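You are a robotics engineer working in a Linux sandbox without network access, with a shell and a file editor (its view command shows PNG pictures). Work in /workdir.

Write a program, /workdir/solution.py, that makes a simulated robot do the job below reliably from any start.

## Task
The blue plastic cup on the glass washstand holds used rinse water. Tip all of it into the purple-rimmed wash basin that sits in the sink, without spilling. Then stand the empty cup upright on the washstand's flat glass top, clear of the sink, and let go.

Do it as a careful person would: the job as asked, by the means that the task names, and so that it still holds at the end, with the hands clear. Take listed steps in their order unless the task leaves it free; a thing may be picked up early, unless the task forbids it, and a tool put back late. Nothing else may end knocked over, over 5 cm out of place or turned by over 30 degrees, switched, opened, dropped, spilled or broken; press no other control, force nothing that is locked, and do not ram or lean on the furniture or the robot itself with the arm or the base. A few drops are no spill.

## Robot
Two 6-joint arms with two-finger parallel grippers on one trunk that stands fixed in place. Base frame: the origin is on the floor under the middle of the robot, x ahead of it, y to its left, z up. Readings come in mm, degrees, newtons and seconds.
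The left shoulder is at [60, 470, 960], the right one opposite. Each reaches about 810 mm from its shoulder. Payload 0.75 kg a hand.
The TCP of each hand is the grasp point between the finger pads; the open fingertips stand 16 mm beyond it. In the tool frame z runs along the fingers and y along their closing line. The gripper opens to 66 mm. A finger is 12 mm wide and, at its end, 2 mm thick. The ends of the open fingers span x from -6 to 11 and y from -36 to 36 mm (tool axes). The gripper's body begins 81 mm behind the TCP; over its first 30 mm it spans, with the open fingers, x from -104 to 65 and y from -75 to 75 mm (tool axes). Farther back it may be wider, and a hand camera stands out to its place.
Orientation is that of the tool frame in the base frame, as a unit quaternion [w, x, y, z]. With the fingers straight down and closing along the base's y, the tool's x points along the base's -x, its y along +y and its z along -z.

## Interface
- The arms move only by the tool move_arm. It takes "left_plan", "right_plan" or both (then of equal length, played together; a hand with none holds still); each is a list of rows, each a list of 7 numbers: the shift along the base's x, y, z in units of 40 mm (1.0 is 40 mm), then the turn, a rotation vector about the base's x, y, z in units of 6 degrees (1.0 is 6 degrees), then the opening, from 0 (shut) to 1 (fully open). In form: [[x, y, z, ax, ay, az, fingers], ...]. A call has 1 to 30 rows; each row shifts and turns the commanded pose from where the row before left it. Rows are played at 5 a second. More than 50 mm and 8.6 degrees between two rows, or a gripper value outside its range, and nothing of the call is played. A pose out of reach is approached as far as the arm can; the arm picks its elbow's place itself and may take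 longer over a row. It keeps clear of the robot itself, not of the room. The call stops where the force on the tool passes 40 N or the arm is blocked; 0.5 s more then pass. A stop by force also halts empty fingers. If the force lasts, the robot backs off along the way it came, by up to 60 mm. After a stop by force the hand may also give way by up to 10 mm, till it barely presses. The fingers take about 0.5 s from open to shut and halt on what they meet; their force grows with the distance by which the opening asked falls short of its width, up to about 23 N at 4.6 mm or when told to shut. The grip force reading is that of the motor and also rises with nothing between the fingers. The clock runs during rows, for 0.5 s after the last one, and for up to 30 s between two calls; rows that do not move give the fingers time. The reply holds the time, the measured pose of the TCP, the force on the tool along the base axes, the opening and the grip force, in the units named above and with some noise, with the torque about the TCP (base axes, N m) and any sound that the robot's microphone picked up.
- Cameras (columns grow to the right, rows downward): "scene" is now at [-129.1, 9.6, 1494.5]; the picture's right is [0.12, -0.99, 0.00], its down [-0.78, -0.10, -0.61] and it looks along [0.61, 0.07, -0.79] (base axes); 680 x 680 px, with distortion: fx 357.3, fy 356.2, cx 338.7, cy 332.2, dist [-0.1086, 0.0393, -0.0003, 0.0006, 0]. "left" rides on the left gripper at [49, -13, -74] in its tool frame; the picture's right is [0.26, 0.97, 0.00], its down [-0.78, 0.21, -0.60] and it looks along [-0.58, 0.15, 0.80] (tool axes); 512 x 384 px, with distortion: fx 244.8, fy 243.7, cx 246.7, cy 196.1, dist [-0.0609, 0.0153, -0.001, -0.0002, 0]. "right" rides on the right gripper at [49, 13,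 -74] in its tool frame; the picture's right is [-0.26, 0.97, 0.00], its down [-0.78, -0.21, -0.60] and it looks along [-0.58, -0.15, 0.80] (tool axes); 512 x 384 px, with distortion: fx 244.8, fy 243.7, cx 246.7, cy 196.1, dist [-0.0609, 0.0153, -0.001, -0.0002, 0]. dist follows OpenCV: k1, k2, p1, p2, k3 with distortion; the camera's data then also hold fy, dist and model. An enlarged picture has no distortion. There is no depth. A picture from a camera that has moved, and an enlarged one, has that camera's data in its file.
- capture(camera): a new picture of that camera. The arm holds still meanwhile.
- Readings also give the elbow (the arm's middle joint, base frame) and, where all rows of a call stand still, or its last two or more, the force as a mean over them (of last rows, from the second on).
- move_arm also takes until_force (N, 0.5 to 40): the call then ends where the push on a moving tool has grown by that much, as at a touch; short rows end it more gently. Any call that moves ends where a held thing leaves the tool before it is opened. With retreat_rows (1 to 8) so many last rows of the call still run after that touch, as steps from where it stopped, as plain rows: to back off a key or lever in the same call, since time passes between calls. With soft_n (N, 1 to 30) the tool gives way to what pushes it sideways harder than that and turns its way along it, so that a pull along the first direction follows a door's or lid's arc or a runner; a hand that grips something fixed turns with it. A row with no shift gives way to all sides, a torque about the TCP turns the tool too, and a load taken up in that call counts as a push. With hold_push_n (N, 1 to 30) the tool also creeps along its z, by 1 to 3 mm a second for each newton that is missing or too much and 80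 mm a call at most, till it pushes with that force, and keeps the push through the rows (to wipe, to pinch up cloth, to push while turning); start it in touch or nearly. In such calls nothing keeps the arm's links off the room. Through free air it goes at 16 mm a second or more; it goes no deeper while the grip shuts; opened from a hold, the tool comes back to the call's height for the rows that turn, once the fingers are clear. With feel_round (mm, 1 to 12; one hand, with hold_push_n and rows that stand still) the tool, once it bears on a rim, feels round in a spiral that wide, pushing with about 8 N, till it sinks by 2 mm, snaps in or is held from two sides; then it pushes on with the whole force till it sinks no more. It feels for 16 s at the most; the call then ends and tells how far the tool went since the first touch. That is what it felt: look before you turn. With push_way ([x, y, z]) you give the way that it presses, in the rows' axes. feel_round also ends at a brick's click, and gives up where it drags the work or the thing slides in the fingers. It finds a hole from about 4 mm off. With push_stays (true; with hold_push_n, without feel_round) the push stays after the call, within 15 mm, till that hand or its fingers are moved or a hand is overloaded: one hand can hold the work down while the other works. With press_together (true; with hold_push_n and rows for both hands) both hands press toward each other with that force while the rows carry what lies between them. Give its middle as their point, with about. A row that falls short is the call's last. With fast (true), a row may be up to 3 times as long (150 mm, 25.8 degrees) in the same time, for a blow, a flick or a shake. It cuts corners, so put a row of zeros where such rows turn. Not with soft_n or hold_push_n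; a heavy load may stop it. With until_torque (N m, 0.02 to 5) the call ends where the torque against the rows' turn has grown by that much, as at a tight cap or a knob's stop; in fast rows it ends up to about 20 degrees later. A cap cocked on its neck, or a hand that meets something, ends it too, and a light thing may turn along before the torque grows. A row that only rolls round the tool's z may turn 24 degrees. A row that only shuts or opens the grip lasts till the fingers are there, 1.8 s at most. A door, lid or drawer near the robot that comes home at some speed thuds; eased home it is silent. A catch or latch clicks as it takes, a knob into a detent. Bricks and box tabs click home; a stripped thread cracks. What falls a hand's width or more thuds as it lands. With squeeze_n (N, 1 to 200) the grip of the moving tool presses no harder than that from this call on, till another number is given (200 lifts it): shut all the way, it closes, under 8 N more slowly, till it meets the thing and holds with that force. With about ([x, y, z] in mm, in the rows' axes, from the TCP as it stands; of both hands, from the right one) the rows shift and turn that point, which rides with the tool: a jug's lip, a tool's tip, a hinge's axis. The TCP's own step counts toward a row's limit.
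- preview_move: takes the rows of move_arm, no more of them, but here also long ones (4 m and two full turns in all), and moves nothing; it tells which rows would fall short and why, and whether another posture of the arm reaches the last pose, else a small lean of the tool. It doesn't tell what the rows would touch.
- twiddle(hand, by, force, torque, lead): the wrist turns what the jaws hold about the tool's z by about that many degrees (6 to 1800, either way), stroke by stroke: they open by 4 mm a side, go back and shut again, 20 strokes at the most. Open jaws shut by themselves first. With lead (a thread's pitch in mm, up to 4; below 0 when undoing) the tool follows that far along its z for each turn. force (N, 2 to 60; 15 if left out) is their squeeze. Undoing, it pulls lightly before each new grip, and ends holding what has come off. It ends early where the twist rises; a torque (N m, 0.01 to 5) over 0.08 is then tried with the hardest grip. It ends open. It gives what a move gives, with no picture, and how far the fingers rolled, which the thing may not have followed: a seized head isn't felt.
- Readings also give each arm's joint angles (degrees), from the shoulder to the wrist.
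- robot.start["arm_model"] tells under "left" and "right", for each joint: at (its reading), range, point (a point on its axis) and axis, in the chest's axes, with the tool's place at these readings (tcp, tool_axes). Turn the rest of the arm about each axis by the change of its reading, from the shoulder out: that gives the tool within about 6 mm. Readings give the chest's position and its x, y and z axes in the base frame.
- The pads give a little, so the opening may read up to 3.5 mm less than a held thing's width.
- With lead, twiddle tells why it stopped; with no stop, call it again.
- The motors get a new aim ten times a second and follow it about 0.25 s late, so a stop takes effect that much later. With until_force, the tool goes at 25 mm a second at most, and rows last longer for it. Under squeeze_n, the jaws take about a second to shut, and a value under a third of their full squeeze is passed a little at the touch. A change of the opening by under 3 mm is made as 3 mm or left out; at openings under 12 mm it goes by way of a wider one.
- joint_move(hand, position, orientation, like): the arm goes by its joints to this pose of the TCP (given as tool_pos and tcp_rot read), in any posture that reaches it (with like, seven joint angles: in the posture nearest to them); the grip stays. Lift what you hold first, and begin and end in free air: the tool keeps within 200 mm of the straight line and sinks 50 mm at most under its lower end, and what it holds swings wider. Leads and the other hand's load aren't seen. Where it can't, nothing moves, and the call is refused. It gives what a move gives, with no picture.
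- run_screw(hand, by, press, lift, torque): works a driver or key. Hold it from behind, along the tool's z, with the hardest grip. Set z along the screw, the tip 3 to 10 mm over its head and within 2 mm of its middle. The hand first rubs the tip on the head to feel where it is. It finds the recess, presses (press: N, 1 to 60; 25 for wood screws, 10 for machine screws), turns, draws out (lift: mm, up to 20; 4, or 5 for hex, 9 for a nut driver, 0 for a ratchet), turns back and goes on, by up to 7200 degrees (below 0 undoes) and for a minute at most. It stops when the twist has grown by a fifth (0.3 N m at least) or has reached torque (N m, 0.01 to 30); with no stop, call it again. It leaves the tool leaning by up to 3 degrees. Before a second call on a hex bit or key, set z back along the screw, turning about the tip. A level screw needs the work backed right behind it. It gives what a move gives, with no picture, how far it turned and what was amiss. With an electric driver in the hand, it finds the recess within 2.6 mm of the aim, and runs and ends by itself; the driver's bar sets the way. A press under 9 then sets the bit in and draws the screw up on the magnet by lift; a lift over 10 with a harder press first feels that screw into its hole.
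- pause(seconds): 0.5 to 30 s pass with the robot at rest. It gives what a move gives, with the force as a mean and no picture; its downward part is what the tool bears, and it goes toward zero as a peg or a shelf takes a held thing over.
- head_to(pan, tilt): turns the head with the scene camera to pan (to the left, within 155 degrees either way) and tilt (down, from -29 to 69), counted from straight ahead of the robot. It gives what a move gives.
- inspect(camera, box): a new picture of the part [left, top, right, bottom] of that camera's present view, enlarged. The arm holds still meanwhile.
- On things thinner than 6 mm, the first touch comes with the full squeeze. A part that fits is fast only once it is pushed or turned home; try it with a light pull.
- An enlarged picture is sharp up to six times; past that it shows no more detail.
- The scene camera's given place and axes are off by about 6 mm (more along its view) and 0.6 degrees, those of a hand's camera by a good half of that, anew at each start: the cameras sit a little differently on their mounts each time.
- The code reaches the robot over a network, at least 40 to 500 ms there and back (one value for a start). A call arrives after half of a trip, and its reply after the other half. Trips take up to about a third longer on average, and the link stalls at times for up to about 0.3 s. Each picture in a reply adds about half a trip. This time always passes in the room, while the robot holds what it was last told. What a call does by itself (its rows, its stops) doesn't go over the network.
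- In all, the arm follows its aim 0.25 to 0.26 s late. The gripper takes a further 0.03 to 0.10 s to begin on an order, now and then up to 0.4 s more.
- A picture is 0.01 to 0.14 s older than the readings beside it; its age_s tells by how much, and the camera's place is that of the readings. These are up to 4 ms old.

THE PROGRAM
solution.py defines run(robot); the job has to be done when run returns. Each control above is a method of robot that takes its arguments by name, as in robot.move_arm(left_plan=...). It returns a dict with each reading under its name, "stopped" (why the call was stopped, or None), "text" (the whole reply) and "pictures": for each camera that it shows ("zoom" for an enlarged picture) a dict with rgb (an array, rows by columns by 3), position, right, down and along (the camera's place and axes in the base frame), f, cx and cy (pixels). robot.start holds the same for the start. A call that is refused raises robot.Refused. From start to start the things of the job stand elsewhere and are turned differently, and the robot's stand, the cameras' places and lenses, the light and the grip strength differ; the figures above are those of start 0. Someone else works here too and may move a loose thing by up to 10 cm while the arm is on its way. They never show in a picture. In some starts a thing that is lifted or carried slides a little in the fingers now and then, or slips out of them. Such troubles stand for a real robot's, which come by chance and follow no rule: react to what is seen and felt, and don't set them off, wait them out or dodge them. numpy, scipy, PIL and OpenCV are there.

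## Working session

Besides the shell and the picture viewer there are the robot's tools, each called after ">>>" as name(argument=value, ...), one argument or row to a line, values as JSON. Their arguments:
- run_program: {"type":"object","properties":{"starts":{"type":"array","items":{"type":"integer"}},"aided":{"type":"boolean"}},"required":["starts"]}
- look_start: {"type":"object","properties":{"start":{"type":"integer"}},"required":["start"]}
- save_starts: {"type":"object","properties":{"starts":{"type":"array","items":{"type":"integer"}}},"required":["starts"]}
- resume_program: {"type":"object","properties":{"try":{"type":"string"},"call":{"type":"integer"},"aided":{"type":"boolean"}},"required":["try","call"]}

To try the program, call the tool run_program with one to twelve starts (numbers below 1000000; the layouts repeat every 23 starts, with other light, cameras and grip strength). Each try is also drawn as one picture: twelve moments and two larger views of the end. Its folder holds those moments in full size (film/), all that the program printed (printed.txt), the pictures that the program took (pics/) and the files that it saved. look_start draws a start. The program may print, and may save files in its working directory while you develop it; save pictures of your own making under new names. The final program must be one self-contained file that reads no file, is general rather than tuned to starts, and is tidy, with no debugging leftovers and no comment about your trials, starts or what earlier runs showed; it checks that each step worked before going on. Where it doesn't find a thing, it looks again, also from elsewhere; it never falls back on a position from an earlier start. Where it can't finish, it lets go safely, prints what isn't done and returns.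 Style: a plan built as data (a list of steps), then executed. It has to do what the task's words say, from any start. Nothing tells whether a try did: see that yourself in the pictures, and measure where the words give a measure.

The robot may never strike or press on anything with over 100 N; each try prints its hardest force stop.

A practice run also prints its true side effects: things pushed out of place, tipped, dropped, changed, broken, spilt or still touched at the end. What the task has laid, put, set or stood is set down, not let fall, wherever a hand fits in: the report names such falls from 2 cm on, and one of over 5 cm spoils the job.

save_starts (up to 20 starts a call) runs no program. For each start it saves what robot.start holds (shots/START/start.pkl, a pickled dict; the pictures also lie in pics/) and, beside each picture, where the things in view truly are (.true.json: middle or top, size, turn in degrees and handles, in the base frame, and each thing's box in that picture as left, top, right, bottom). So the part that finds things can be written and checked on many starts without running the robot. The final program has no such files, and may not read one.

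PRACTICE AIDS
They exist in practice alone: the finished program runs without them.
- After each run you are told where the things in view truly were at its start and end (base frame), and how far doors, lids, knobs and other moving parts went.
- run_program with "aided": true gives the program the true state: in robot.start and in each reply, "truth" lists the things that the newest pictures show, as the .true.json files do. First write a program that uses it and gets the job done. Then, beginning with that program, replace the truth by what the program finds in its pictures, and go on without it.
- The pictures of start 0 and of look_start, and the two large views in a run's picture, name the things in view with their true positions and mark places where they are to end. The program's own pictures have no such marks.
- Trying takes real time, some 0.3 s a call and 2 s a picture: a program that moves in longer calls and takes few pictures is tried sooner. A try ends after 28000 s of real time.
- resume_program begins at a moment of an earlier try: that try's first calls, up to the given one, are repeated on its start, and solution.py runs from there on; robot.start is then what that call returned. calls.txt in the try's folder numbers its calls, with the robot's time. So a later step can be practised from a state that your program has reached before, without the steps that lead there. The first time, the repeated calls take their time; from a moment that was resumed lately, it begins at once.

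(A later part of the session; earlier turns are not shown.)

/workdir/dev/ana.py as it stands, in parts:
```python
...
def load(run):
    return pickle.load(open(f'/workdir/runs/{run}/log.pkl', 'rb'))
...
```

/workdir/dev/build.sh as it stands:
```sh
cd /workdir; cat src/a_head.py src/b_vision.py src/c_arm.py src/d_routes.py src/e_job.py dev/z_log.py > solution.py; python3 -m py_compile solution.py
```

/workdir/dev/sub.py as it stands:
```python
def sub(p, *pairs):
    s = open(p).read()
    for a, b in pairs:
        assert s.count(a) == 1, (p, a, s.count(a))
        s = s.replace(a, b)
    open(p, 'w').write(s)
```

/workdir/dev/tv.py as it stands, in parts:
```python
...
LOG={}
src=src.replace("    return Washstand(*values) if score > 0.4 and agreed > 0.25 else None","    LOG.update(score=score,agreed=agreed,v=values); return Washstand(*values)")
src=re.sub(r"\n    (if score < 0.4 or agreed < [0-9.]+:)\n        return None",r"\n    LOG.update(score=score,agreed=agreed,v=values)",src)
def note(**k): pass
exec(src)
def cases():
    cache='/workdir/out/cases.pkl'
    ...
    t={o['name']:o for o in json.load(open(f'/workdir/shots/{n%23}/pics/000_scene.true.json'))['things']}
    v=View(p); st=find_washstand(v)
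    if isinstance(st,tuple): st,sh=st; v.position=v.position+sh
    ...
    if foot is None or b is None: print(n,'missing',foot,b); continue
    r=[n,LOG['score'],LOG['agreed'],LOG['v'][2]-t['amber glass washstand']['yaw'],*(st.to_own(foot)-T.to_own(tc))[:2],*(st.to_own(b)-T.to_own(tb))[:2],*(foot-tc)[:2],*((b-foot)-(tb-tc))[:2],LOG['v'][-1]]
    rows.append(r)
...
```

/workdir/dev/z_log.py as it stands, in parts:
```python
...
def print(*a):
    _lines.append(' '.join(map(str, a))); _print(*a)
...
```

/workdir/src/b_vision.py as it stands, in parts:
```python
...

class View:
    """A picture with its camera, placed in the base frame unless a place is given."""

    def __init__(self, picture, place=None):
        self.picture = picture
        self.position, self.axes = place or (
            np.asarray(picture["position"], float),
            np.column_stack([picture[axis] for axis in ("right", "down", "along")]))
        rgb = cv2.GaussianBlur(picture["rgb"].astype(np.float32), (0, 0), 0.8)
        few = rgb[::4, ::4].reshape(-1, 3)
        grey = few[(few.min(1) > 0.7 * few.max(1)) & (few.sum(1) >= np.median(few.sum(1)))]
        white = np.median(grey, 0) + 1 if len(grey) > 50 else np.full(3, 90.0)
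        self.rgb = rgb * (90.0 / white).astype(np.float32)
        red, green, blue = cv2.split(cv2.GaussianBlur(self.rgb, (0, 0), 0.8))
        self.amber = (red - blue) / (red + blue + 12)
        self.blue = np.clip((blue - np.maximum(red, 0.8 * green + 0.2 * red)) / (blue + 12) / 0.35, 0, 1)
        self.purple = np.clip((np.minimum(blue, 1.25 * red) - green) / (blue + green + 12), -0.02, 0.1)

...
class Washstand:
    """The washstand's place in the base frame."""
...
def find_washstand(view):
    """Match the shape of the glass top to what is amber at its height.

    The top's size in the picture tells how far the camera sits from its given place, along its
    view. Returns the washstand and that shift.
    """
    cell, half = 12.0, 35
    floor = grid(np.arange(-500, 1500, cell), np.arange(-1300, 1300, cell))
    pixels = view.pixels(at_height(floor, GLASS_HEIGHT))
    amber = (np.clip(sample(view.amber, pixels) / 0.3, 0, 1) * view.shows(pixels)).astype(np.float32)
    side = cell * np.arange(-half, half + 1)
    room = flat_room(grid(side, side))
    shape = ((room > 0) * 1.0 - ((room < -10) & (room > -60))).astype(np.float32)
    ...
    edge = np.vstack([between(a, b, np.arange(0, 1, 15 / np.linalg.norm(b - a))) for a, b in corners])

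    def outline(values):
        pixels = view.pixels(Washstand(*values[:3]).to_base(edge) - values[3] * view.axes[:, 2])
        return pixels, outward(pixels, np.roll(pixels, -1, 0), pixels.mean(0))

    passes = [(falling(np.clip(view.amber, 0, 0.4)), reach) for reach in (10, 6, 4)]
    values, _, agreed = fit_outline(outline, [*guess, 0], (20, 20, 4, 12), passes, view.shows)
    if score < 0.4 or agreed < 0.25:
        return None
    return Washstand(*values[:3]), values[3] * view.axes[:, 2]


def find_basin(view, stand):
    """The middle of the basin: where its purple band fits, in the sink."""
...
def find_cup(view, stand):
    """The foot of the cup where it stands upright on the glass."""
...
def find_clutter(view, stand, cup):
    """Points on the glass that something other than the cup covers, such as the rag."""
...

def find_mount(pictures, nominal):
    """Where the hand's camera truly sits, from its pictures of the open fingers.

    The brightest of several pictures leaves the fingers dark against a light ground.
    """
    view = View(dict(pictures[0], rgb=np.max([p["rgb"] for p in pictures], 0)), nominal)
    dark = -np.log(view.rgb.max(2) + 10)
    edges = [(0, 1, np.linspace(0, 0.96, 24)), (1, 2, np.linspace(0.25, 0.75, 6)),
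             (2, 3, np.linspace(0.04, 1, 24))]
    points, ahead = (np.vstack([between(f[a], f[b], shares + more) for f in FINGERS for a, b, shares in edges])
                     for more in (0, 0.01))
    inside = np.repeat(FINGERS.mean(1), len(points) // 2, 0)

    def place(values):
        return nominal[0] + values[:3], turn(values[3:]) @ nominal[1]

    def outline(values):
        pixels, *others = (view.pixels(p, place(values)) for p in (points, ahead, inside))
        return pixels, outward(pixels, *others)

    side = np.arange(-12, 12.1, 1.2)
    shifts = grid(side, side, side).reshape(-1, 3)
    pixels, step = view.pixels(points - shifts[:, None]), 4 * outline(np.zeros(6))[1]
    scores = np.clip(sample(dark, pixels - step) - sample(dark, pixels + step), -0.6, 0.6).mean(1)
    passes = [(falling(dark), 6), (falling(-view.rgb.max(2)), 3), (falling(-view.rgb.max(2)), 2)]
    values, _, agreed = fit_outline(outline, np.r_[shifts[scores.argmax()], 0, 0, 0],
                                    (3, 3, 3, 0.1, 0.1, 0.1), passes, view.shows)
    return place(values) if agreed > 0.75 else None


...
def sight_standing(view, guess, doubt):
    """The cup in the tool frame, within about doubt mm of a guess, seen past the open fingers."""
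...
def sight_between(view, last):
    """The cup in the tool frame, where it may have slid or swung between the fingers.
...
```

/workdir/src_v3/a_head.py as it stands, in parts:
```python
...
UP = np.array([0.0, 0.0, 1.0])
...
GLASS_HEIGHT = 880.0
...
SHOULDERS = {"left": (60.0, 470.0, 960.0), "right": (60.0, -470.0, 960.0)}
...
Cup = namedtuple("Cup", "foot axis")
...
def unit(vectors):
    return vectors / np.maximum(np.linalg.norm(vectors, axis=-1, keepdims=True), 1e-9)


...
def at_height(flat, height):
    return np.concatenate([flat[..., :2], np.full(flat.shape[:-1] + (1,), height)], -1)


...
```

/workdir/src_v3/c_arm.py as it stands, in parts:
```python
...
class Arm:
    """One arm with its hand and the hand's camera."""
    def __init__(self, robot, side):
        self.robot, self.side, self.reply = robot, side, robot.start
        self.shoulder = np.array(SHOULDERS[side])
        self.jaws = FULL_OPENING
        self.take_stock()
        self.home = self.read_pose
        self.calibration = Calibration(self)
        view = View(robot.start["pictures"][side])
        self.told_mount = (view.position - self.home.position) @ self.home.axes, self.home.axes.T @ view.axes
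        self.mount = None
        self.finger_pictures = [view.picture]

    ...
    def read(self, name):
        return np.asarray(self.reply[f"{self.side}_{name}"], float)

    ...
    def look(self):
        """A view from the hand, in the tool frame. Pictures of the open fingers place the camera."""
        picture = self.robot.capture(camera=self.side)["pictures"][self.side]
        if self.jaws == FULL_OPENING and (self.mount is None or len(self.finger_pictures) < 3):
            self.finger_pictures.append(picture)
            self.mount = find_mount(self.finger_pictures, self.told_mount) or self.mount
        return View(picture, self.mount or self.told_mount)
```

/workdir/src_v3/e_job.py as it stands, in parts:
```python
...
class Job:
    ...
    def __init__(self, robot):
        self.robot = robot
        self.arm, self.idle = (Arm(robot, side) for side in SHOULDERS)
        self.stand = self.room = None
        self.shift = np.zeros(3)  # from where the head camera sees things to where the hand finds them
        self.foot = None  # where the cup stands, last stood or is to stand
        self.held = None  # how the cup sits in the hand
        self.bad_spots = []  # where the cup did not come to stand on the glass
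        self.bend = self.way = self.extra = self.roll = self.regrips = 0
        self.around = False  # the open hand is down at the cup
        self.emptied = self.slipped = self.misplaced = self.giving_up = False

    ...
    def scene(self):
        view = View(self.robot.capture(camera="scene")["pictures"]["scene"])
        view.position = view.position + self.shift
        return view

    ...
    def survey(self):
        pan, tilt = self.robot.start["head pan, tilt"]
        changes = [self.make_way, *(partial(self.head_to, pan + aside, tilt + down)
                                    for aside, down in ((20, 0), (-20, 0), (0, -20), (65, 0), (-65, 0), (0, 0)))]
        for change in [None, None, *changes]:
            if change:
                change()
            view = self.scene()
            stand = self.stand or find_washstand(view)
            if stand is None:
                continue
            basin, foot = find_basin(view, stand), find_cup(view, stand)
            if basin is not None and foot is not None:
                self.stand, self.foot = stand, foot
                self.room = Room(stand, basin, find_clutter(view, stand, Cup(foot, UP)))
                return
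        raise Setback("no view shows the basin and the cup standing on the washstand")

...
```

```bash
cd /workdir && python3 - <<'EOF'
import sys; sys.path.insert(0,'dev')
from sub import sub
sub('src/b_vision.py',
('''class View:
    """A picture with its camera, placed in the base frame unless a place is given."""

    def __init__(self, picture, place=None):
''','''def white_of(rgb):
    """The colour of the bright, greyish parts of a picture, such as the tiles."""
    few = rgb[::4, ::4].reshape(-1, 3).astype(np.float32)
    grey = few[(few.min(1) > 0.5 * few.max(1)) & (few.sum(1) >= np.median(few.sum(1)))]
    return np.median(grey, 0) + 1 if len(grey) > 50 else np.full(3, 90, np.float32)


class View:
    """A picture freed of its camera's tint. The camera is placed in the base frame unless a place is given."""

    def __init__(self, picture, tint, place=None):
'''),
('''        rgb = cv2.GaussianBlur(picture["rgb"].astype(np.float32), (0, 0), 0.8)
        few = rgb[::4, ::4].reshape(-1, 3)
        grey = few[(few.min(1) > 0.7 * few.max(1)) & (few.sum(1) >= np.median(few.sum(1)))]
        white = np.median(grey, 0) + 1 if len(grey) > 50 else np.full(3, 90.0)
        self.rgb = rgb * (90.0 / white).astype(np.float32)
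''','''        rgb = cv2.GaussianBlur(picture["rgb"] * (tint.mean() / tint), (0, 0), 0.8)
        self.rgb = rgb * (90 / white_of(rgb).mean())
'''),
('''def find_mount(pictures, nominal):''','''def find_mount(pictures, tint, nominal):'''),
('''for p in pictures], 0)), nominal)''','''for p in pictures], 0)), tint, nominal)'''))
sub('src/c_arm.py',
('''        view = View(robot.start["pictures"][side])
''','''        self.tint = white_of(robot.start["pictures"][side]["rgb"])
        view = View(robot.start["pictures"][side], self.tint)
'''),
('find_mount(self.finger_pictures, self.told_mount)','find_mount(self.finger_pictures, self.tint, self.told_mount)'),
('View(picture, self.mount or self.told_mount)','View(picture, self.tint, self.mount or self.told_mount)'))
sub('src/e_job.py',
('''        self.stand = self.room = None
        self.shift = np.zeros(3)  # from where the head camera sees things to where the hand finds them
''','''        self.stand = self.room = None
        self.tint = white_of(robot.start["pictures"]["scene"]["rgb"])
        self.shift = np.zeros(3)  # from the head camera's given place to where it is found to be
'''),
('''["pictures"]["scene"])
        view.position''','''["pictures"]["scene"], self.tint)
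        view.position'''),
('''            stand = self.stand or find_washstand(view)
            if stand is None:
                continue
            basin, foot = find_basin(view, stand), find_cup(view, stand)
            if basin is not None and foot is not None:
                self.stand, self.foot = stand, foot
''','''            stand, shift = (self.stand, np.zeros(3)) if self.stand else find_washstand(view)
            if stand is None:
                continue
            view.position = view.position + shift
            basin, foot = find_basin(view, stand), find_cup(view, stand)
            if basin is not None and foot is not None:
                self.stand, self.foot, self.shift = stand, foot, self.shift + shift
'''))
sub('src/b_vision.py',
('''    if score < 0.4 or agreed < 0.25:
        return None
    return Washstand(*values[:3]), values[3] * view.axes[:, 2]
''','''    return Washstand(*values[:3]) if score > 0.4 and agreed > 0.3 else None, values[3] * view.axes[:, 2]
'''),
('''    view. Returns the washstand and that shift.''','''    view. Returns the washstand, if there is one, and that shift.'''))
sub('dev/tv.py',
('''src=re.sub(r"\\n    (if score < 0.4 or agreed < [0-9.]+:)\\n        return None",r"\\n    LOG.update(score=score,agreed=agreed,v=values)",src)''','''src=src.replace("    return Washstand(*values[:3]) if","    LOG.update(score=score,agreed=agreed,v=values)\\n    return Washstand(*values[:3]) if")
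src=src.replace("    return middles[scores","    LOG['b']=scores.max()\\n    return middles[scores").replace("    return at_height(values, GLASS_HEIGHT) if","    LOG['c']=scores.max(); LOG['ca']=agreed\\n    return at_height(values, GLASS_HEIGHT) if")'''),
('v=View(p);','v=View(p,white_of(p["rgb"]));'),
("LOG['v'][-1]]","LOG['v'][-1],LOG['b'],LOG['c'],LOG['ca'],len(find_clutter(v,st,Cup(foot,UP)))]"))
EOF
python3 dev/tv.py
```

```text
125 cols n score agreed yaw cupown(2) basinown(2) cup(2) basin-cup(2) last
mean [  0.72   0.74   0.75   7.49  24.12   9.8   24.11  -0.53   1.18   4.53  -0.07  -4.38   0.07   0.92   0.89 510.07]
std [ 0.02  0.05  0.45  1.45  1.39  1.76  1.66  7.48  6.47  2.41  1.93 10.17  0.    0.03  0.04 93.15]
min [  0.64   0.6   -0.39   4.48  20.64   6.    21.92 -17.37 -14.14  -0.92  -4.7  -35.53   0.06   0.82   0.75 252.  ]
max [  0.76   0.84   2.19  11.43  29.77  14.85  28.    20.96  18.57  14.66   5.73  16.13   0.08   0.98   0.97 694.  ]
[[  4.     0.71   0.6    0.39  10.36  20.64  11.14  22.63  13.14  11.61   3.5    1.86  -9.1    0.08   0.9    0.9  549.  ]
 [214.     0.72   0.64   0.67   7.2   25.75   9.    25.    -1.43   6.99   2.38  -2.51  -2.85   0.07   0.93   0.85 539.  ]
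 [306.     0.71   0.64   0.74   6.38  28.08   9.    28.    -0.59   7.55   3.36  -3.38   2.41   0.07   0.96   0.89 538.  ]
 [319.     0.74   0.64   0.24   8.77  24.39  11.14  22.63  -5.84   7.01   1.55  -2.38  -3.8    0.07   0.95   0.9  510.  ]
 [ 23.     0.72   0.65   0.96   8.26  26.96  11.14  25.63  -2.2    4.38   5.65  -0.88 -12.28   0.07   0.95   0.93 519.  ]
 [337.     0.7    0.66  -0.39  10.08  22.51  14.14  22.63  -6.56   5.36   1.51  -3.76 -14.1    0.07   0.96   0.84 594.  ]]
[[ 20.     0.72   0.77   2.19   5.15  21.96   8.14  25.63   4.25   1.33  14.66   5.73  16.13   0.06   0.94   0.84 513.  ]
 [145.     0.72   0.66   0.85   6.77  29.77   9.    28.     2.85   6.93   2.19  -3.13   1.37   0.07   0.97   0.91 502.  ]
 [  2.     0.74   0.69   0.48  10.44  25.25  14.85  24.92   3.25  13.45   4.96  -2.32  -7.67   0.06   0.88   0.86 377.  ]
 [306.     0.71   0.64   0.74   6.38  28.08   9.    28.    -0.59   7.55   3.36  -3.38   2.41   0.07   0.96   0.89 538.  ]
 [218.     0.64   0.66   0.81   8.17  24.76  14.14  25.63 -15.07  15.7    8.    -1.77 -35.53   0.07   0.89   0.9  506.  ]
 [337.     0.7    0.66  -0.39  10.08  22.51  14.14  22.63  -6.56   5.36   1.51  -3.76 -14.1    0.07   0.96   0.84 594.  ]]
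```

```bash
cd /workdir && cat > dev/th5.py <<'EOF'
"""Replay the hand pictures of runs through the present vision; compare with what the run noted."""
import pickle,sys,glob,ast,re
src=''.join(open('/workdir/src/'+f).read() for f in ('a_head.py','b_vision.py','c_arm.py'))
LAST={}
def note(**k): LAST.clear(); LAST.update(k)
exec(src)
np.set_printoptions(precision=2,suppress=True,linewidth=200)
rng=np.random.default_rng(0)
for run in sorted(sum((glob.glob(f'/workdir/runs/{p}*') for p in sys.argv[1:]), [])):
    start,log=pickle.load(open(run+'/log.pkl','rb')); L=open(run+'/debug.txt').read().splitlines()
    class R: pass
    r=R(); r.start=start; arms={s:Arm(r,s) for s in SHOULDERS}; S=[];H=[]; last=None
    for i,l in enumerate(L[:-1]):
        m=re.match(r"\s+\[(\d+)\] capture \{'camera': '(left|right)'",l)
        if not m or 'agreed' not in L[i+1]: continue
        d=ast.literal_eval(L[i+1].strip()[5:]); arm=arms[m[2]]; r.capture=lambda camera: log[int(m[1])-1][2]
        arm.jaws=66 if 'seen' in d else 0; v=arm.look(); was=Cup(np.array(d['foot']),unit(np.array(d['axis'])))
        if 'seen' in d:
            f=sight_standing(v,Cup(was.foot+rng.normal(0,3,3),was.axis),15); S.append([np.linalg.norm(LAST['foot']-was.foot),LAST['agreed'],d['agreed'],LAST['likeness'],d['likeness'],f is None])
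        elif len(H)<12:
            f=sight_between(v,last); H.append([np.linalg.norm(LAST['foot']-was.foot),LAST['agreed'],d['agreed'],f is None])
        last=was
    S,H=np.array(S),np.array(H); print(run[-8:],'standing maxdiff %.1f'%S[:,0].max(),'min',S[:,1:5].min(0),'none',S[:,5].sum(),'| held maxdiff %.1f'%H[:,0].max(),H[:,1:3].min(0),'none',H[:,3].sum(),flush=True)
EOF
(python3 dev/th5.py 023 > out/a.txt &  python3 dev/th5.py 024 > out/b.txt; wait); cat out/a.txt out/b.txt
```

```text
start200 standing maxdiff 0.2 min [0.76 0.76 0.83 0.76] none 0.0 | held maxdiff 0.7 [0.91 0.9 ] none 0.0
start201 standing maxdiff 0.1 min [0.76 0.76 0.8  0.78] none 0.0 | held maxdiff 0.1 [0.94 0.92] none 0.0
start202 standing maxdiff 0.3 min [0.82 0.84 0.77 0.75] none 0.0 | held maxdiff 0.3 [0.88 0.89] none 0.0
start203 standing maxdiff 0.1 min [0.81 0.8  0.82 0.76] none 0.0 | held maxdiff 0.1 [0.92 0.9 ] none 0.0
start204 standing maxdiff 0.1 min [0.76 0.76 0.8  0.77] none 0.0 | held maxdiff 0.1 [0.91 0.9 ] none 0.0
start205 standing maxdiff 0.3 min [0.71 0.72 0.8  0.81] none 0.0 | held maxdiff 0.3 [0.92 0.93] none 0.0
start206 standing maxdiff 0.1 min [0.88 0.89 0.81 0.78] none 0.0 | held maxdiff 0.1 [0.91 0.9 ] none 0.0
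start207 standing maxdiff 0.2 min [0.83 0.83 0.79 0.8 ] none 0.0 | held maxdiff 0.4 [0.89 0.9 ] none 0.0
start208 standing maxdiff 0.1 min [0.78 0.78 0.84 0.79] none 0.0 | held maxdiff 0.0 [0.92 0.91] none 0.0
start209 standing maxdiff 0.2 min [0.78 0.78 0.81 0.77] none 0.0 | held maxdiff 0.3 [0.92 0.89] none 0.0
start210 standing maxdiff 0.3 min [0.78 0.76 0.78 0.79] none 0.0 | held maxdiff 1.0 [0.92 0.9 ] none 0.0
start211 standing maxdiff 0.3 min [0.73 0.73 0.81 0.8 ] none 0.0 | held maxdiff 0.4 [0.91 0.91] none 0.0
start212 standing maxdiff 0.1 min [0.78 0.78 0.82 0.8 ] none 0.0 | held maxdiff 0.1 [0.94 0.93] none 0.0
start213 standing maxdiff 0.4 min [0.77 0.75 0.82 0.8 ] none 0.0 | held maxdiff 0.2 [0.92 0.89] none 0.0
start214 standing maxdiff 0.4 min [0.9  0.9  0.71 0.73] none 0.0 | held maxdiff 0.8 [0.87 0.85] none 0.0
start215 standing maxdiff 0.1 min [0.81 0.83 0.8  0.77] none 0.0 | held maxdiff 0.1 [0.91 0.9 ] none 0.0
start216 standing maxdiff 0.1 min [0.86 0.87 0.79 0.78] none 0.0 | held maxdiff 0.4 [0.92 0.91] none 0.0
start217 standing maxdiff 0.1 min [0.88 0.86 0.83 0.82] none 0.0 | held maxdiff 0.3 [0.89 0.87] none 0.0
start218 standing maxdiff 0.2 min [0.66 0.64 0.84 0.84] none 0.0 | held maxdiff 0.5 [0.9  0.91] none 0.0
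start219 standing maxdiff 0.1 min [0.78 0.79 0.82 0.8 ] none 0.0 | held maxdiff 0.1 [0.95 0.94] none 0.0
start220 standing maxdiff 0.1 min [0.82 0.82 0.84 0.83] none 0.0 | held maxdiff 0.1 [0.9 0.9] none 0.0
start221 standing maxdiff 0.6 min [0.78 0.76 0.79 0.77] none 0.0 | held maxdiff 0.0 [0.94 0.93] none 0.0
start222 standing maxdiff 0.1 min [0.85 0.85 0.79 0.79] none 0.0 | held maxdiff 0.2 [0.87 0.88] none 0.0
start237 standing maxdiff 0.2 min [0.84 0.85 0.73 0.74] none 0.0 | held maxdiff 0.1 [0.88 0.85] none 0.0
```

>>> save_starts(
  starts=[340,341,342,343,344,345,346,347,348,349,350,351,352,353,354,355,356,357,358,359],
)

```text
shots/340: start.pkl, pics/000_scene.true.json, pics/000_right.true.json, pics/000_left.true.json
shots/341: start.pkl, pics/000_scene.true.json, pics/000_right.true.json, pics/000_left.true.json
shots/342: start.pkl, pics/000_scene.true.json, pics/000_right.true.json, pics/000_left.true.json
shots/343: start.pkl, pics/000_scene.true.json, pics/000_right.true.json, pics/000_left.true.json
shots/344: start.pkl, pics/000_scene.true.json, pics/000_right.true.json, pics/000_left.true.json
shots/345: start.pkl, pics/000_scene.true.json, pics/000_right.true.json, pics/000_left.true.json
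shots/346: start.pkl, pics/000_scene.true.json, pics/000_right.true.json, pics/000_left.true.json
shots/347: start.pkl, pics/000_scene.true.json, pics/000_right.true.json, pics/000_left.true.json
shots/348: start.pkl, pics/000_scene.true.json, pics/000_right.true.json, pics/000_left.true.json
shots/349: start.pkl, pics/000_scene.true.json, pics/000_right.true.json, pics/000_left.true.json
shots/350: start.pkl, pics/000_scene.true.json, pics/000_right.true.json, pics/000_left.true.json
shots/351: start.pkl, pics/000_scene.true.json, pics/000_right.true.json, pics/000_left.true.json
shots/352: start.pkl, pics/000_scene.true.json, pics/000_right.true.json, pics/000_left.true.json
shots/353: start.pkl, pics/000_scene.true.json, pics/000_right.true.json, pics/000_left.true.json
shots/354: start.pkl, pics/000_scene.true.json, pics/000_right.true.json, pics/000_left.true.json
shots/355: start.pkl, pics/000_scene.true.json, pics/000_right.true.json, pics/000_left.true.json
shots/356: start.pkl, pics/000_scene.true.json, pics/000_right.true.json, pics/000_left.true.json
shots/357: start.pkl, pics/000_scene.true.json, pics/000_right.true.json, pics/000_left.true.json
shots/358: start.pkl, pics/000_scene.true.json, pics/000_right.true.json, pics/000_left.true.json
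shots/359: start.pkl, pics/000_scene.true.json, pics/000_right.true.json, pics/000_left.true.json
```

>>> save_starts(
  starts=[360,361,362,363,364,365,366,367,368,369,370,371,372,373,374,375,376,377,378,379],
)

```text
shots/360: start.pkl, pics/000_scene.true.json, pics/000_right.true.json, pics/000_left.true.json
shots/361: start.pkl, pics/000_scene.true.json, pics/000_right.true.json, pics/000_left.true.json
shots/362: start.pkl, pics/000_scene.true.json, pics/000_right.true.json, pics/000_left.true.json
shots/363: start.pkl, pics/000_scene.true.json, pics/000_right.true.json, pics/000_left.true.json
shots/364: start.pkl, pics/000_scene.true.json, pics/000_right.true.json, pics/000_left.true.json
shots/365: start.pkl, pics/000_scene.true.json, pics/000_right.true.json, pics/000_left.true.json
shots/366: start.pkl, pics/000_scene.true.json, pics/000_right.true.json, pics/000_left.true.json
shots/367: start.pkl, pics/000_scene.true.json, pics/000_right.true.json, pics/000_left.true.json
shots/368: start.pkl, pics/000_scene.true.json, pics/000_right.true.json, pics/000_left.true.json
shots/369: start.pkl, pics/000_scene.true.json, pics/000_right.true.json, pics/000_left.true.json
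shots/370: start.pkl, pics/000_scene.true.json, pics/000_right.true.json, pics/000_left.true.json
shots/371: start.pkl, pics/000_scene.true.json, pics/000_right.true.json, pics/000_left.true.json
shots/372: start.pkl, pics/000_scene.true.json, pics/000_right.true.json, pics/000_left.true.json
shots/373: start.pkl, pics/000_scene.true.json, pics/000_right.true.json, pics/000_left.true.json
shots/374: start.pkl, pics/000_scene.true.json, pics/000_right.true.json, pics/000_left.true.json
shots/375: start.pkl, pics/000_scene.true.json, pics/000_right.true.json, pics/000_left.true.json
shots/376: start.pkl, pics/000_scene.true.json, pics/000_right.true.json, pics/000_left.true.json
shots/377: start.pkl, pics/000_scene.true.json, pics/000_right.true.json, pics/000_left.true.json
shots/378: start.pkl, pics/000_scene.true.json, pics/000_right.true.json, pics/000_left.true.json
shots/379: start.pkl, pics/000_scene.true.json, pics/000_right.true.json, pics/000_left.true.json
```

>>> save_starts(
  starts=[380,381,382,383,384,385,386,387,388,389,390,391,392,393,394,395,396,397,398,399],
)

```text
shots/380: start.pkl, pics/000_scene.true.json, pics/000_right.true.json, pics/000_left.true.json
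shots/381: start.pkl, pics/000_scene.true.json, pics/000_right.true.json, pics/000_left.true.json
shots/382: start.pkl, pics/000_scene.true.json, pics/000_right.true.json, pics/000_left.true.json
shots/383: start.pkl, pics/000_scene.true.json, pics/000_right.true.json, pics/000_left.true.json
shots/384: start.pkl, pics/000_scene.true.json, pics/000_right.true.json, pics/000_left.true.json
shots/385: start.pkl, pics/000_scene.true.json, pics/000_right.true.json, pics/000_left.true.json
shots/386: start.pkl, pics/000_scene.true.json, pics/000_right.true.json, pics/000_left.true.json
shots/387: start.pkl, pics/000_scene.true.json, pics/000_right.true.json, pics/000_left.true.json
shots/388: start.pkl, pics/000_scene.true.json, pics/000_right.true.json, pics/000_left.true.json
shots/389: start.pkl, pics/000_scene.true.json, pics/000_right.true.json, pics/000_left.true.json
shots/390: start.pkl, pics/000_scene.true.json, pics/000_right.true.json, pics/000_left.true.json
shots/391: start.pkl, pics/000_scene.true.json, pics/000_right.true.json, pics/000_left.true.json
shots/392: start.pkl, pics/000_scene.true.json, pics/000_right.true.json, pics/000_left.true.json
shots/393: start.pkl, pics/000_scene.true.json, pics/000_right.true.json, pics/000_left.true.json
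shots/394: start.pkl, pics/000_scene.true.json, pics/000_right.true.json, pics/000_left.true.json
shots/395: start.pkl, pics/000_scene.true.json, pics/000_right.true.json, pics/000_left.true.json
shots/396: start.pkl, pics/000_scene.true.json, pics/000_right.true.json, pics/000_left.true.json
shots/397: start.pkl, pics/000_scene.true.json, pics/000_right.true.json, pics/000_left.true.json
shots/398: start.pkl, pics/000_scene.true.json, pics/000_right.true.json, pics/000_left.true.json
shots/399: start.pkl, pics/000_scene.true.json, pics/000_right.true.json, pics/000_left.true.json
```

>>> save_starts(
  starts=[400,401,402,403,404,405,406,407,408,409,410,411,412,413,414,415,416,417,418,419],
)

```text
shots/400: start.pkl, pics/000_scene.true.json, pics/000_right.true.json, pics/000_left.true.json
shots/401: start.pkl, pics/000_scene.true.json, pics/000_right.true.json, pics/000_left.true.json
shots/402: start.pkl, pics/000_scene.true.json, pics/000_right.true.json, pics/000_left.true.json
shots/403: start.pkl, pics/000_scene.true.json, pics/000_right.true.json, pics/000_left.true.json
shots/404: start.pkl, pics/000_scene.true.json, pics/000_right.true.json, pics/000_left.true.json
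shots/405: start.pkl, pics/000_scene.true.json, pics/000_right.true.json, pics/000_left.true.json
shots/406: start.pkl, pics/000_scene.true.json, pics/000_right.true.json, pics/000_left.true.json
shots/407: start.pkl, pics/000_scene.true.json, pics/000_right.true.json, pics/000_left.true.json
shots/408: start.pkl, pics/000_scene.true.json, pics/000_right.true.json, pics/000_left.true.json
shots/409: start.pkl, pics/000_scene.true.json, pics/000_right.true.json, pics/000_left.true.json
shots/410: start.pkl, pics/000_scene.true.json, pics/000_right.true.json, pics/000_left.true.json
shots/411: start.pkl, pics/000_scene.true.json, pics/000_right.true.json, pics/000_left.true.json
shots/412: start.pkl, pics/000_scene.true.json, pics/000_right.true.json, pics/000_left.true.json
shots/413: start.pkl, pics/000_scene.true.json, pics/000_right.true.json, pics/000_left.true.json
shots/414: start.pkl, pics/000_scene.true.json, pics/000_right.true.json, pics/000_left.true.json
shots/415: start.pkl, pics/000_scene.true.json, pics/000_right.true.json, pics/000_left.true.json
shots/416: start.pkl, pics/000_scene.true.json, pics/000_right.true.json, pics/000_left.true.json
shots/417: start.pkl, pics/000_scene.true.json, pics/000_right.true.json, pics/000_left.true.json
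shots/418: start.pkl, pics/000_scene.true.json, pics/000_right.true.json, pics/000_left.true.json
shots/419: start.pkl, pics/000_scene.true.json, pics/000_right.true.json, pics/000_left.true.json
```

```bash
cd /workdir && python3 dev/tv.py; cat > dev/twb2.py <<'EOF'
import pickle,sys,glob
src=''.join(open('/workdir/src/'+f).read() for f in ('a_head.py','b_vision.py','c_arm.py'))
def note(**k): pass
exec(src)
np.set_printoptions(precision=2,suppress=True,linewidth=200)
A=[]
for f in glob.glob('/workdir/shots/*/start.pkl'):
    s=pickle.load(open(f,'rb'))
    for c in ('left','right'):
        p=s['pictures'][c]; w=white_of(p['rgb']); g=cv2.cvtColor(p['rgb'],cv2.COLOR_RGB2GRAY).astype(np.float32)
        noise=np.median(np.abs(g-cv2.GaussianBlur(g,(0,0),2)))/w[1]
        A.append((int(f.split('/')[3]),c=='left',w[0]/w[1],w[2]/w[1],w[1],noise*100,s['left_tool_pos'][0],s['left_tool_pos'][1],s['left_tool_pos'][2]))
A=np.array(A); print(A.min(0),A.max(0))
L=A[A[:,1]==1]
for k in (2,3,4,5): print(k); print(L[np.argsort(L[:,k])[[0,1,-2,-1]]])
EOF
python3 dev/twb2.py
```

```text
205 cols n score agreed yaw cupown(2) basinown(2) cup(2) basin-cup(2) last
mean [  0.72   0.74   0.75   7.53  24.04   9.78  24.02  -0.74   1.94   4.47   0.01  -4.28   0.07   0.92   0.89 508.81]
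std [ 0.02  0.05  0.48  1.44  1.36  1.8   1.61  8.25  6.57  2.34  1.91 10.43  0.    0.03  0.04 90.97]
min [  0.64   0.45  -0.45   4.48  20.64   5.14  21.92 -19.83 -14.14  -3.35  -4.7  -35.53   0.06   0.82   0.75 252.  ]
max [  0.76   0.84   2.19  11.47  29.77  14.85  28.    23.53  18.57  14.66   5.73  24.79   0.08   0.98   0.97 694.  ]
[[352.     0.7    0.45  -0.33   8.54  26.81   9.    25.    19.42  -3.33  -3.35  -0.09   4.62   0.08   0.87   0.89 524.  ]
 [  4.     0.71   0.6    0.39  10.36  20.64  11.14  22.63  13.14  11.61   3.5    1.86  -9.1    0.08   0.9    0.9  549.  ]
 [368.     0.73   0.61  -0.26   8.7   26.62  11.14  25.63  -3.17   6.87  -0.18  -2.97 -11.98   0.07   0.94   0.79 514.  ]
 [384.     0.7    0.63   0.54   8.7   23.69  11.14  25.63 -17.85   8.15   5.04   0.88 -21.91   0.08   0.91   0.9  547.  ]
 [306.     0.71   0.64   0.74   6.38  28.08   9.    28.    -0.59   7.55   3.36  -3.38   2.41   0.07   0.96   0.89 538.  ]
 [214.     0.72   0.64   0.67   7.2   25.75   9.    25.    -1.43   6.99   2.38  -2.51  -2.85   0.07   0.93   0.85 539.  ]]
[[ 20.     0.72   0.77   2.19   5.15  21.96   8.14  25.63   4.25   1.33  14.66   5.73  16.13   0.06   0.94   0.84 513.  ]
 [145.     0.72   0.66   0.85   6.77  29.77   9.    28.     2.85   6.93   2.19  -3.13   1.37   0.07   0.97   0.91 502.  ]
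 [352.     0.7    0.45  -0.33   8.54  26.81   9.    25.    19.42  -3.33  -3.35  -0.09   4.62   0.08   0.87   0.89 524.  ]
 [358.     0.73   0.69   0.26  11.47  24.48  14.85  24.92 -11.81   9.38   3.85  -1.58 -12.37   0.07   0.9    0.88 368.  ]
 [  2.     0.74   0.69   0.48  10.44  25.25  14.85  24.92   3.25  13.45   4.96  -2.32  -7.67   0.06   0.88   0.86 377.  ]
 [306.     0.71   0.64   0.74   6.38  28.08   9.    28.    -0.59   7.55   3.36  -3.38   2.41   0.07   0.96   0.89 538.  ]]
[   0.      0.      0.8     0.95   49.      0.59  231.4   223.3  1146.  ] [ 419.      1.      0.99    1.14  145.      2.17  373.2   472.3  1218.7 ]
2
[[ 350.      1.      0.8     1.13  109.      1.84  310.9   279.9  1176.3 ]
 [ 360.      1.      0.82    1.09  100.      1.64  269.9   320.4  1185.9 ]
 [ 314.      1.      0.95    1.05   99.      1.03  249.    336.9  1147.  ]
 [  18.      1.      0.97    0.95   96.      1.59  258.8   329.   1147.2 ]]
3
[[  18.      1.      0.97    0.95   96.      1.59  258.8   329.   1147.2 ]
 [   7.      1.      0.94    0.96  116.      0.69  300.3   469.9  1157.6 ]
 [ 350.      1.      0.8     1.13  109.      1.84  310.9   279.9  1176.3 ]
 [ 388.      1.      0.89    1.14   98.      1.08  323.3   415.1  1146.9 ]]
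4
[[ 301.      1.      0.87    1.1    83.      1.75  307.6   284.1  1173.5 ]
 [ 358.      1.      0.9     1.08   84.      1.11  301.9   290.   1146.8 ]
 [ 376.      1.      0.93    0.99  142.      1.18  325.3   448.5  1175.2 ]
 [  49.      1.      0.9     1.06  145.      0.94  280.8   310.7  1146.7 ]]
5
[[ 397.      1.      0.9     1.03  117.      0.69  301.4   453.3  1181.2 ]
 [   7.      1.      0.94    0.96  116.      0.69  300.3   469.9  1157.6 ]
 [ 362.      1.      0.93    1.03   96.      2.08  305.3   286.5  1146.7 ]
 [  56.      1.      0.9     1.01   98.      2.17  282.1   308.6  1146.7 ]]
```

```bash
cd /workdir && sed -i 's/^Arm.look=.*/&/' dev/fake.py && python3 dev/fake.py 302 7 && sh dev/build.sh && echo built
```

```text
Done: the water is in the basin, and the empty cup stands on the glass.
302 t 107 calls 37 cup [321.6 291.1 880. ] joints [ -42.3  -47.6   92.2 -129.    17.3  -34.6] [  2.4  23.6 160.1   1.3 106.7 134.3] step [ 2.   5.3  5.6  9.9  6.4 10.4]
Done: the water is in the basin, and the empty cup stands on the glass.
7 t 105 calls 37 cup [380.4 -23.8 880.1] joints [ 18.1 -11.2  60.6 -83.7  10.2 -83.1] [ 63.5  33.2 137.5 142.9 107.8  97.4] step [ 4.6  3.   5.  22.3  7.2 25. ]
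built
```

>>> run_program(
  starts=[302,352,350,362,384,301,368,304],
)

```text
start 302: the program ran to its end; ended at 133 s after 67 calls; force stops 0; side effects: none; picture: runs/031_start302/film.png
truly, at the start (base frame, mm): plastic cup middle [378.0, 371.0, 930.0], turned -49.0 degrees; purple-rimmed wash basin middle [486.0, 107.0, 846.0], turned -42.0 degrees; amber glass washstand middle [512.0, 113.0, 490.0], turned -45.0 degrees; wiping rag middle [507.0, 383.0, 896.0], its own corners [[447.0, 468.0, 881.0], [431.0, 391.0, 890.0], [551.0, 327.0, 887.0], [537.0, 367.0, 883.0]], 38% lying open; animal print curtain middle [590.0, 324.0, 1465.0], its own corners [[341.0, 540.0, 1137.0], [836.0, 89.0, 1131.0], [849.0, 62.0, 1800.0], [356.0, 554.0, 1800.0]], 5% lying open
truly, at the end (base frame, mm): plastic cup middle [377.0, 369.0, 930.0], turned -50.0 degrees; purple-rimmed wash basin middle [486.0, 107.0, 846.0], turned -42.0 degrees; amber glass washstand middle [512.0, 113.0, 490.0], turned -45.0 degrees; wiping rag middle [507.0, 383.0, 896.0], its own corners [[447.0, 468.0, 881.0], [431.0, 391.0, 890.0], [551.0, 327.0, 887.0], [537.0, 367.0, 883.0]], 38% lying open; animal print curtain middle [590.0, 324.0, 1465.0], its own corners [[341.0, 540.0, 1137.0], [836.0, 89.0, 1131.0], [849.0, 62.0, 1800.0], [356.0, 554.0, 1800.0]], 5% lying open
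truly, parts that move: mixer collar turns from -60 (shut) to 60 (open) degrees: 50.2 at the start, 50.2 to 50.2 on the way, 50.2 at the end; mixer lever turns from 0 (shut) to 28 (open) degrees: -0 at the start, -0 to -0 on the way, -0 at the end; low wall tap lever turns from 0 (shut) to 80 (open) degrees: 0 at the start, 0 to 0 on the way, 0 at the end
Done: the water is in the basin, and the empty cup stands on the glass.

start 352: the program ran to its end; ended at 120 s after 69 calls; force stops 0; side effects: none; picture: runs/031_start352/film.png
truly, at the start (base frame, mm): plastic cup middle [481.0, -4.0, 930.0], turned 99.0 degrees; purple-rimmed wash basin middle [420.0, -268.0, 846.0], turned -87.0 degrees; amber glass washstand middle [442.0, -283.0, 490.0], turned -90.0 degrees; mixer lever middle [626.0, -380.0, 998.0], turned to -0.0 degrees (shut 0.0, open 28.0); mixer collar middle [636.0, -375.0, 979.0], turned to 50.2 degrees (shut -60.0, open 60.0)
truly, at the end (base frame, mm): plastic cup middle [497.0, -11.0, 930.0], turned 97.0 degrees; purple-rimmed wash basin middle [420.0, -268.0, 846.0], turned -87.0 degrees; amber glass washstand middle [442.0, -283.0, 490.0], turned -90.0 degrees; mixer lever middle [626.0, -380.0, 998.0], turned to -0.0 degrees (shut 0.0, open 28.0); mixer collar middle [636.0, -375.0, 979.0], turned to 50.2 degrees (shut -60.0, open 60.0); wiping rag middle [629.0, -88.0, 896.0], its own corners [[647.0, 15.0, 881.0], [581.0, -28.0, 890.0], [620.0, -159.0, 887.0], [640.0, -120.0, 883.0]], 38% lying open
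truly, parts that move: mixer lever turns from 0 (shut) to 28 (open) degrees: -0 at the start, -0 to -0 on the way, -0 at the end; mixer collar turns from -60 (shut) to 60 (open) degrees: 50.2 at the start, 50.2 to 50.2 on the way, 50.2 at the end; low wall tap lever turns from 0 (shut) to 80 (open) degrees: 0 at the start, 0 to 0 on the way, 0 at the end
Done: the water is in the basin, and the empty cup stands on the glass.

start 350: the program ran to its end; ended at 137 s after 73 calls; force stops 0; side effects: none; picture: runs/031_start350/film.png
truly, at the start (base frame, mm): plastic cup middle [394.0, 301.0, 930.0], turned 98.0 degrees; purple-rimmed wash basin middle [557.0, 107.0, 846.0], turned -42.0 degrees; amber glass washstand middle [583.0, 113.0, 490.0], turned -45.0 degrees; wiping rag middle [577.0, 383.0, 896.0], its own corners [[518.0, 468.0, 881.0], [502.0, 391.0, 890.0], [621.0, 327.0, 887.0], [608.0, 367.0, 883.0]], 38% lying open
truly, at the end (base frame, mm): plastic cup middle [430.0, 341.0, 930.0], turned 99.0 degrees; purple-rimmed wash basin middle [557.0, 107.0, 846.0], turned -42.0 degrees; amber glass washstand middle [583.0, 113.0, 490.0], turned -45.0 degrees; wiping rag middle [577.0, 383.0, 896.0], its own corners [[518.0, 468.0, 881.0], [502.0, 391.0, 890.0], [621.0, 327.0, 887.0], [608.0, 367.0, 883.0]], 38% lying open
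truly, parts that move: low wall tap lever turns from 0 (shut) to 80 (open) degrees: 0 at the start, 0 to 0 on the way, 0 at the end; mixer collar turns from -60 (shut) to 60 (open) degrees: 50.2 at the start, 50.2 to 50.2 on the way, 50.2 at the end; mixer lever turns from 0 (shut) to 28 (open) degrees: -0 at the start, -0 to -0 on the way, -0 at the end
Done: the water is in the basin, and the empty cup stands on the glass.

start 362: the program ran to its end; ended at 143 s after 75 calls; force stops 0; side effects: none; picture: runs/031_start362/film.png
truly, at the start (base frame, mm): plastic cup middle [349.0, 269.0, 930.0], turned -57.0 degrees; purple-rimmed wash basin middle [522.0, 72.0, 846.0], turned -42.0 degrees; amber glass washstand middle [548.0, 77.0, 490.0], turned -45.0 degrees; wiping rag middle [542.0, 347.0, 896.0], its own corners [[482.0, 432.0, 881.0], [467.0, 356.0, 890.0], [586.0, 291.0, 887.0], [573.0, 332.0, 883.0]], 38% lying open
truly, at the end (base frame, mm): plastic cup middle [396.0, 307.0, 930.0], turned -49.0 degrees; purple-rimmed wash basin middle [522.0, 72.0, 846.0], turned -42.0 degrees; amber glass washstand middle [548.0, 77.0, 490.0], turned -45.0 degrees; wiping rag middle [542.0, 347.0, 896.0], its own corners [[482.0, 432.0, 881.0], [467.0, 356.0, 890.0], [586.0, 291.0, 887.0], [573.0, 332.0, 883.0]], 38% lying open; animal print curtain middle [625.0, 289.0, 1465.0], its own corners [[377.0, 504.0, 1137.0], [871.0, 53.0, 1131.0], [885.0, 26.0, 1800.0], [392.0, 519.0, 1800.0]], 5% lying open
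truly, parts that move: low wall tap lever turns from 0 (shut) to 80 (open) degrees: 0 at the start, 0 to 0 on the way, 0 at the end; mixer collar turns from -60 (shut) to 60 (open) degrees: 50.2 at the start, 50.2 to 50.2 on the way, 50.2 at the end; mixer lever turns from 0 (shut) to 28 (open) degrees: -0 at the start, -0 to -0 on the way, -0 at the end
Done: the water is in the basin, and the empty cup stands on the glass.

start 384: the program ran to its end; ended at 120 s after 67 calls; force stops 0; side effects: none; picture: runs/031_start384/film.png
truly, at the start (base frame, mm): plastic cup middle [358.0, 315.0, 930.0], turned 51.0 degrees; purple-rimmed wash basin middle [486.0, 107.0, 846.0], turned -42.0 degrees; amber glass washstand middle [512.0, 113.0, 490.0], turned -45.0 degrees; wiping rag middle [507.0, 383.0, 896.0], its own corners [[447.0, 468.0, 881.0], [431.0, 391.0, 890.0], [551.0, 327.0, 887.0], [537.0, 367.0, 883.0]], 38% lying open; animal print curtain middle [590.0, 324.0, 1465.0], its own corners [[341.0, 540.0, 1137.0], [836.0, 89.0, 1131.0], [849.0, 62.0, 1800.0], [356.0, 554.0, 1800.0]], 5% lying open
truly, at the end (base frame, mm): plastic cup middle [357.0, 342.0, 930.0], turned 55.0 degrees; purple-rimmed wash basin middle [486.0, 107.0, 846.0], turned -42.0 degrees; amber glass washstand middle [512.0, 113.0, 490.0], turned -45.0 degrees; wiping rag middle [507.0, 383.0, 896.0], its own corners [[447.0, 468.0, 881.0], [431.0, 391.0, 890.0], [551.0, 327.0, 887.0], [537.0, 367.0, 883.0]], 38% lying open; animal print curtain middle [590.0, 324.0, 1465.0], its own corners [[341.0, 540.0, 1137.0], [836.0, 89.0, 1131.0], [849.0, 62.0, 1800.0], [356.0, 554.0, 1800.0]], 5% lying open
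truly, parts that move: mixer lever turns from 0 (shut) to 28 (open) degrees: -0 at the start, -0 to -0 on the way, -0 at the end; mixer collar turns from -60 (shut) to 60 (open) degrees: 50.2 at the start, 50.2 to 50.2 on the way, 50.2 at the end; low wall tap lever turns from 0 (shut) to 80 (open) degrees: 0 at the start, 0 to 0 on the way, 0 at the end
Done: the water is in the basin, and the empty cup stands on the glass.

start 301: the program ran to its end; ended at 146 s after 72 calls; force stops 0; side effects: none; picture: runs/031_start301/film.png
truly, at the start (base frame, mm): plastic cup middle [402.0, 318.0, 930.0], turned -36.0 degrees; purple-rimmed wash basin middle [522.0, 72.0, 846.0], turned -42.0 degrees; amber glass washstand middle [548.0, 77.0, 490.0], turned -45.0 degrees; wiping rag middle [542.0, 347.0, 896.0], its own corners [[482.0, 432.0, 881.0], [467.0, 356.0, 890.0], [586.0, 291.0, 887.0], [573.0, 332.0, 883.0]], 38% lying open; animal print curtain middle [625.0, 289.0, 1465.0], its own corners [[377.0, 504.0, 1137.0], [871.0, 53.0, 1131.0], [885.0, 26.0, 1800.0], [392.0, 519.0, 1800.0]], 5% lying open
truly, at the end (base frame, mm): plastic cup middle [405.0, 321.0, 930.0], turned -35.0 degrees; purple-rimmed wash basin middle [522.0, 72.0, 846.0], turned -42.0 degrees; amber glass washstand middle [548.0, 77.0, 490.0], turned -45.0 degrees; wiping rag middle [542.0, 347.0, 896.0], its own corners [[482.0, 432.0, 881.0], [467.0, 356.0, 890.0], [586.0, 291.0, 887.0], [573.0, 332.0, 883.0]], 38% lying open; animal print curtain middle [625.0, 289.0, 1465.0], its own corners [[377.0, 504.0, 1137.0], [871.0, 53.0, 1131.0], [885.0, 26.0, 1800.0], [392.0, 519.0, 1800.0]], 5% lying open
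truly, parts that move: mixer collar turns from -60 (shut) to 60 (open) degrees: 50.2 at the start, 50.2 to 50.2 on the way, 50.2 at the end; mixer lever turns from 0 (shut) to 28 (open) degrees: -0 at the start, -0 to -0 on the way, -0 at the end; low wall tap lever turns from 0 (shut) to 80 (open) degrees: 0 at the start, 0 to 0 on the way, 0 at the end
Done: the water is in the basin, and the empty cup stands on the glass.

start 368: the program ran to its end; ended at 140 s after 69 calls; force stops 0; side effects: none; picture: runs/031_start368/film.png
truly, at the start (base frame, mm): plastic cup middle [364.0, 377.0, 930.0], turned 59.0 degrees; purple-rimmed wash basin middle [486.0, 107.0, 846.0], turned -42.0 degrees; amber glass washstand middle [512.0, 113.0, 490.0], turned -45.0 degrees; wiping rag middle [507.0, 383.0, 896.0], its own corners [[447.0, 468.0, 881.0], [431.0, 391.0, 890.0], [551.0, 327.0, 887.0], [537.0, 367.0, 883.0]], 38% lying open; animal print curtain middle [590.0, 324.0, 1465.0], its own corners [[341.0, 540.0, 1137.0], [836.0, 89.0, 1131.0], [849.0, 62.0, 1800.0], [356.0, 554.0, 1800.0]], 5% lying open
truly, at the end (base frame, mm): plastic cup middle [377.0, 367.0, 930.0], turned 58.0 degrees; purple-rimmed wash basin middle [486.0, 107.0, 846.0], turned -42.0 degrees; amber glass washstand middle [512.0, 113.0, 490.0], turned -45.0 degrees; wiping rag middle [507.0, 383.0, 896.0], its own corners [[447.0, 468.0, 881.0], [431.0, 391.0, 890.0], [551.0, 327.0, 887.0], [537.0, 367.0, 883.0]], 38% lying open; animal print curtain middle [590.0, 324.0, 1465.0], its own corners [[341.0, 540.0, 1137.0], [836.0, 89.0, 1131.0], [849.0, 62.0, 1800.0], [356.0, 554.0, 1800.0]], 5% lying open
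truly, parts that move: low wall tap lever turns from 0 (shut) to 80 (open) degrees: 0 at the start, 0 to 0 on the way, 0 at the end; mixer collar turns from -60 (shut) to 60 (open) degrees: 50.2 at the start, 50.2 to 50.2 on the way, 50.2 at the end; mixer lever turns from 0 (shut) to 28 (open) degrees: -0 at the start, -0 to -0 on the way, -0 at the end
Done: the water is in the basin, and the empty cup stands on the glass.

start 304: the program ran to its end; ended at 135 s after 76 calls; force stops 0; side effects: none; picture: runs/031_start304/film.png
truly, at the start (base frame, mm): plastic cup middle [394.0, 301.0, 930.0], turned 98.0 degrees; purple-rimmed wash basin middle [557.0, 107.0, 846.0], turned -42.0 degrees; amber glass washstand middle [583.0, 113.0, 490.0], turned -45.0 degrees; wiping rag middle [577.0, 383.0, 896.0], its own corners [[518.0, 468.0, 881.0], [502.0, 391.0, 890.0], [621.0, 327.0, 887.0], [608.0, 367.0, 883.0]], 38% lying open
truly, at the end (base frame, mm): plastic cup middle [428.0, 341.0, 930.0], turned 102.0 degrees; purple-rimmed wash basin middle [557.0, 107.0, 846.0], turned -42.0 degrees; amber glass washstand middle [583.0, 113.0, 490.0], turned -45.0 degrees; wiping rag middle [577.0, 383.0, 896.0], its own corners [[518.0, 468.0, 881.0], [502.0, 391.0, 890.0], [621.0, 327.0, 887.0], [608.0, 367.0, 883.0]], 38% lying open
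truly, parts that move: low wall tap lever turns from 0 (shut) to 80 (open) degrees: 0 at the start, 0 to 0 on the way, 0 at the end; mixer collar turns from -60 (shut) to 60 (open) degrees: 50.2 at the start, 50.2 to 50.2 on the way, 50.2 at the end; mixer lever turns from 0 (shut) to 28 (open) degrees: -0 at the start, -0 to -0 on the way, -0 at the end
Done: the water is in the basin, and the empty cup stands on the glass.
```

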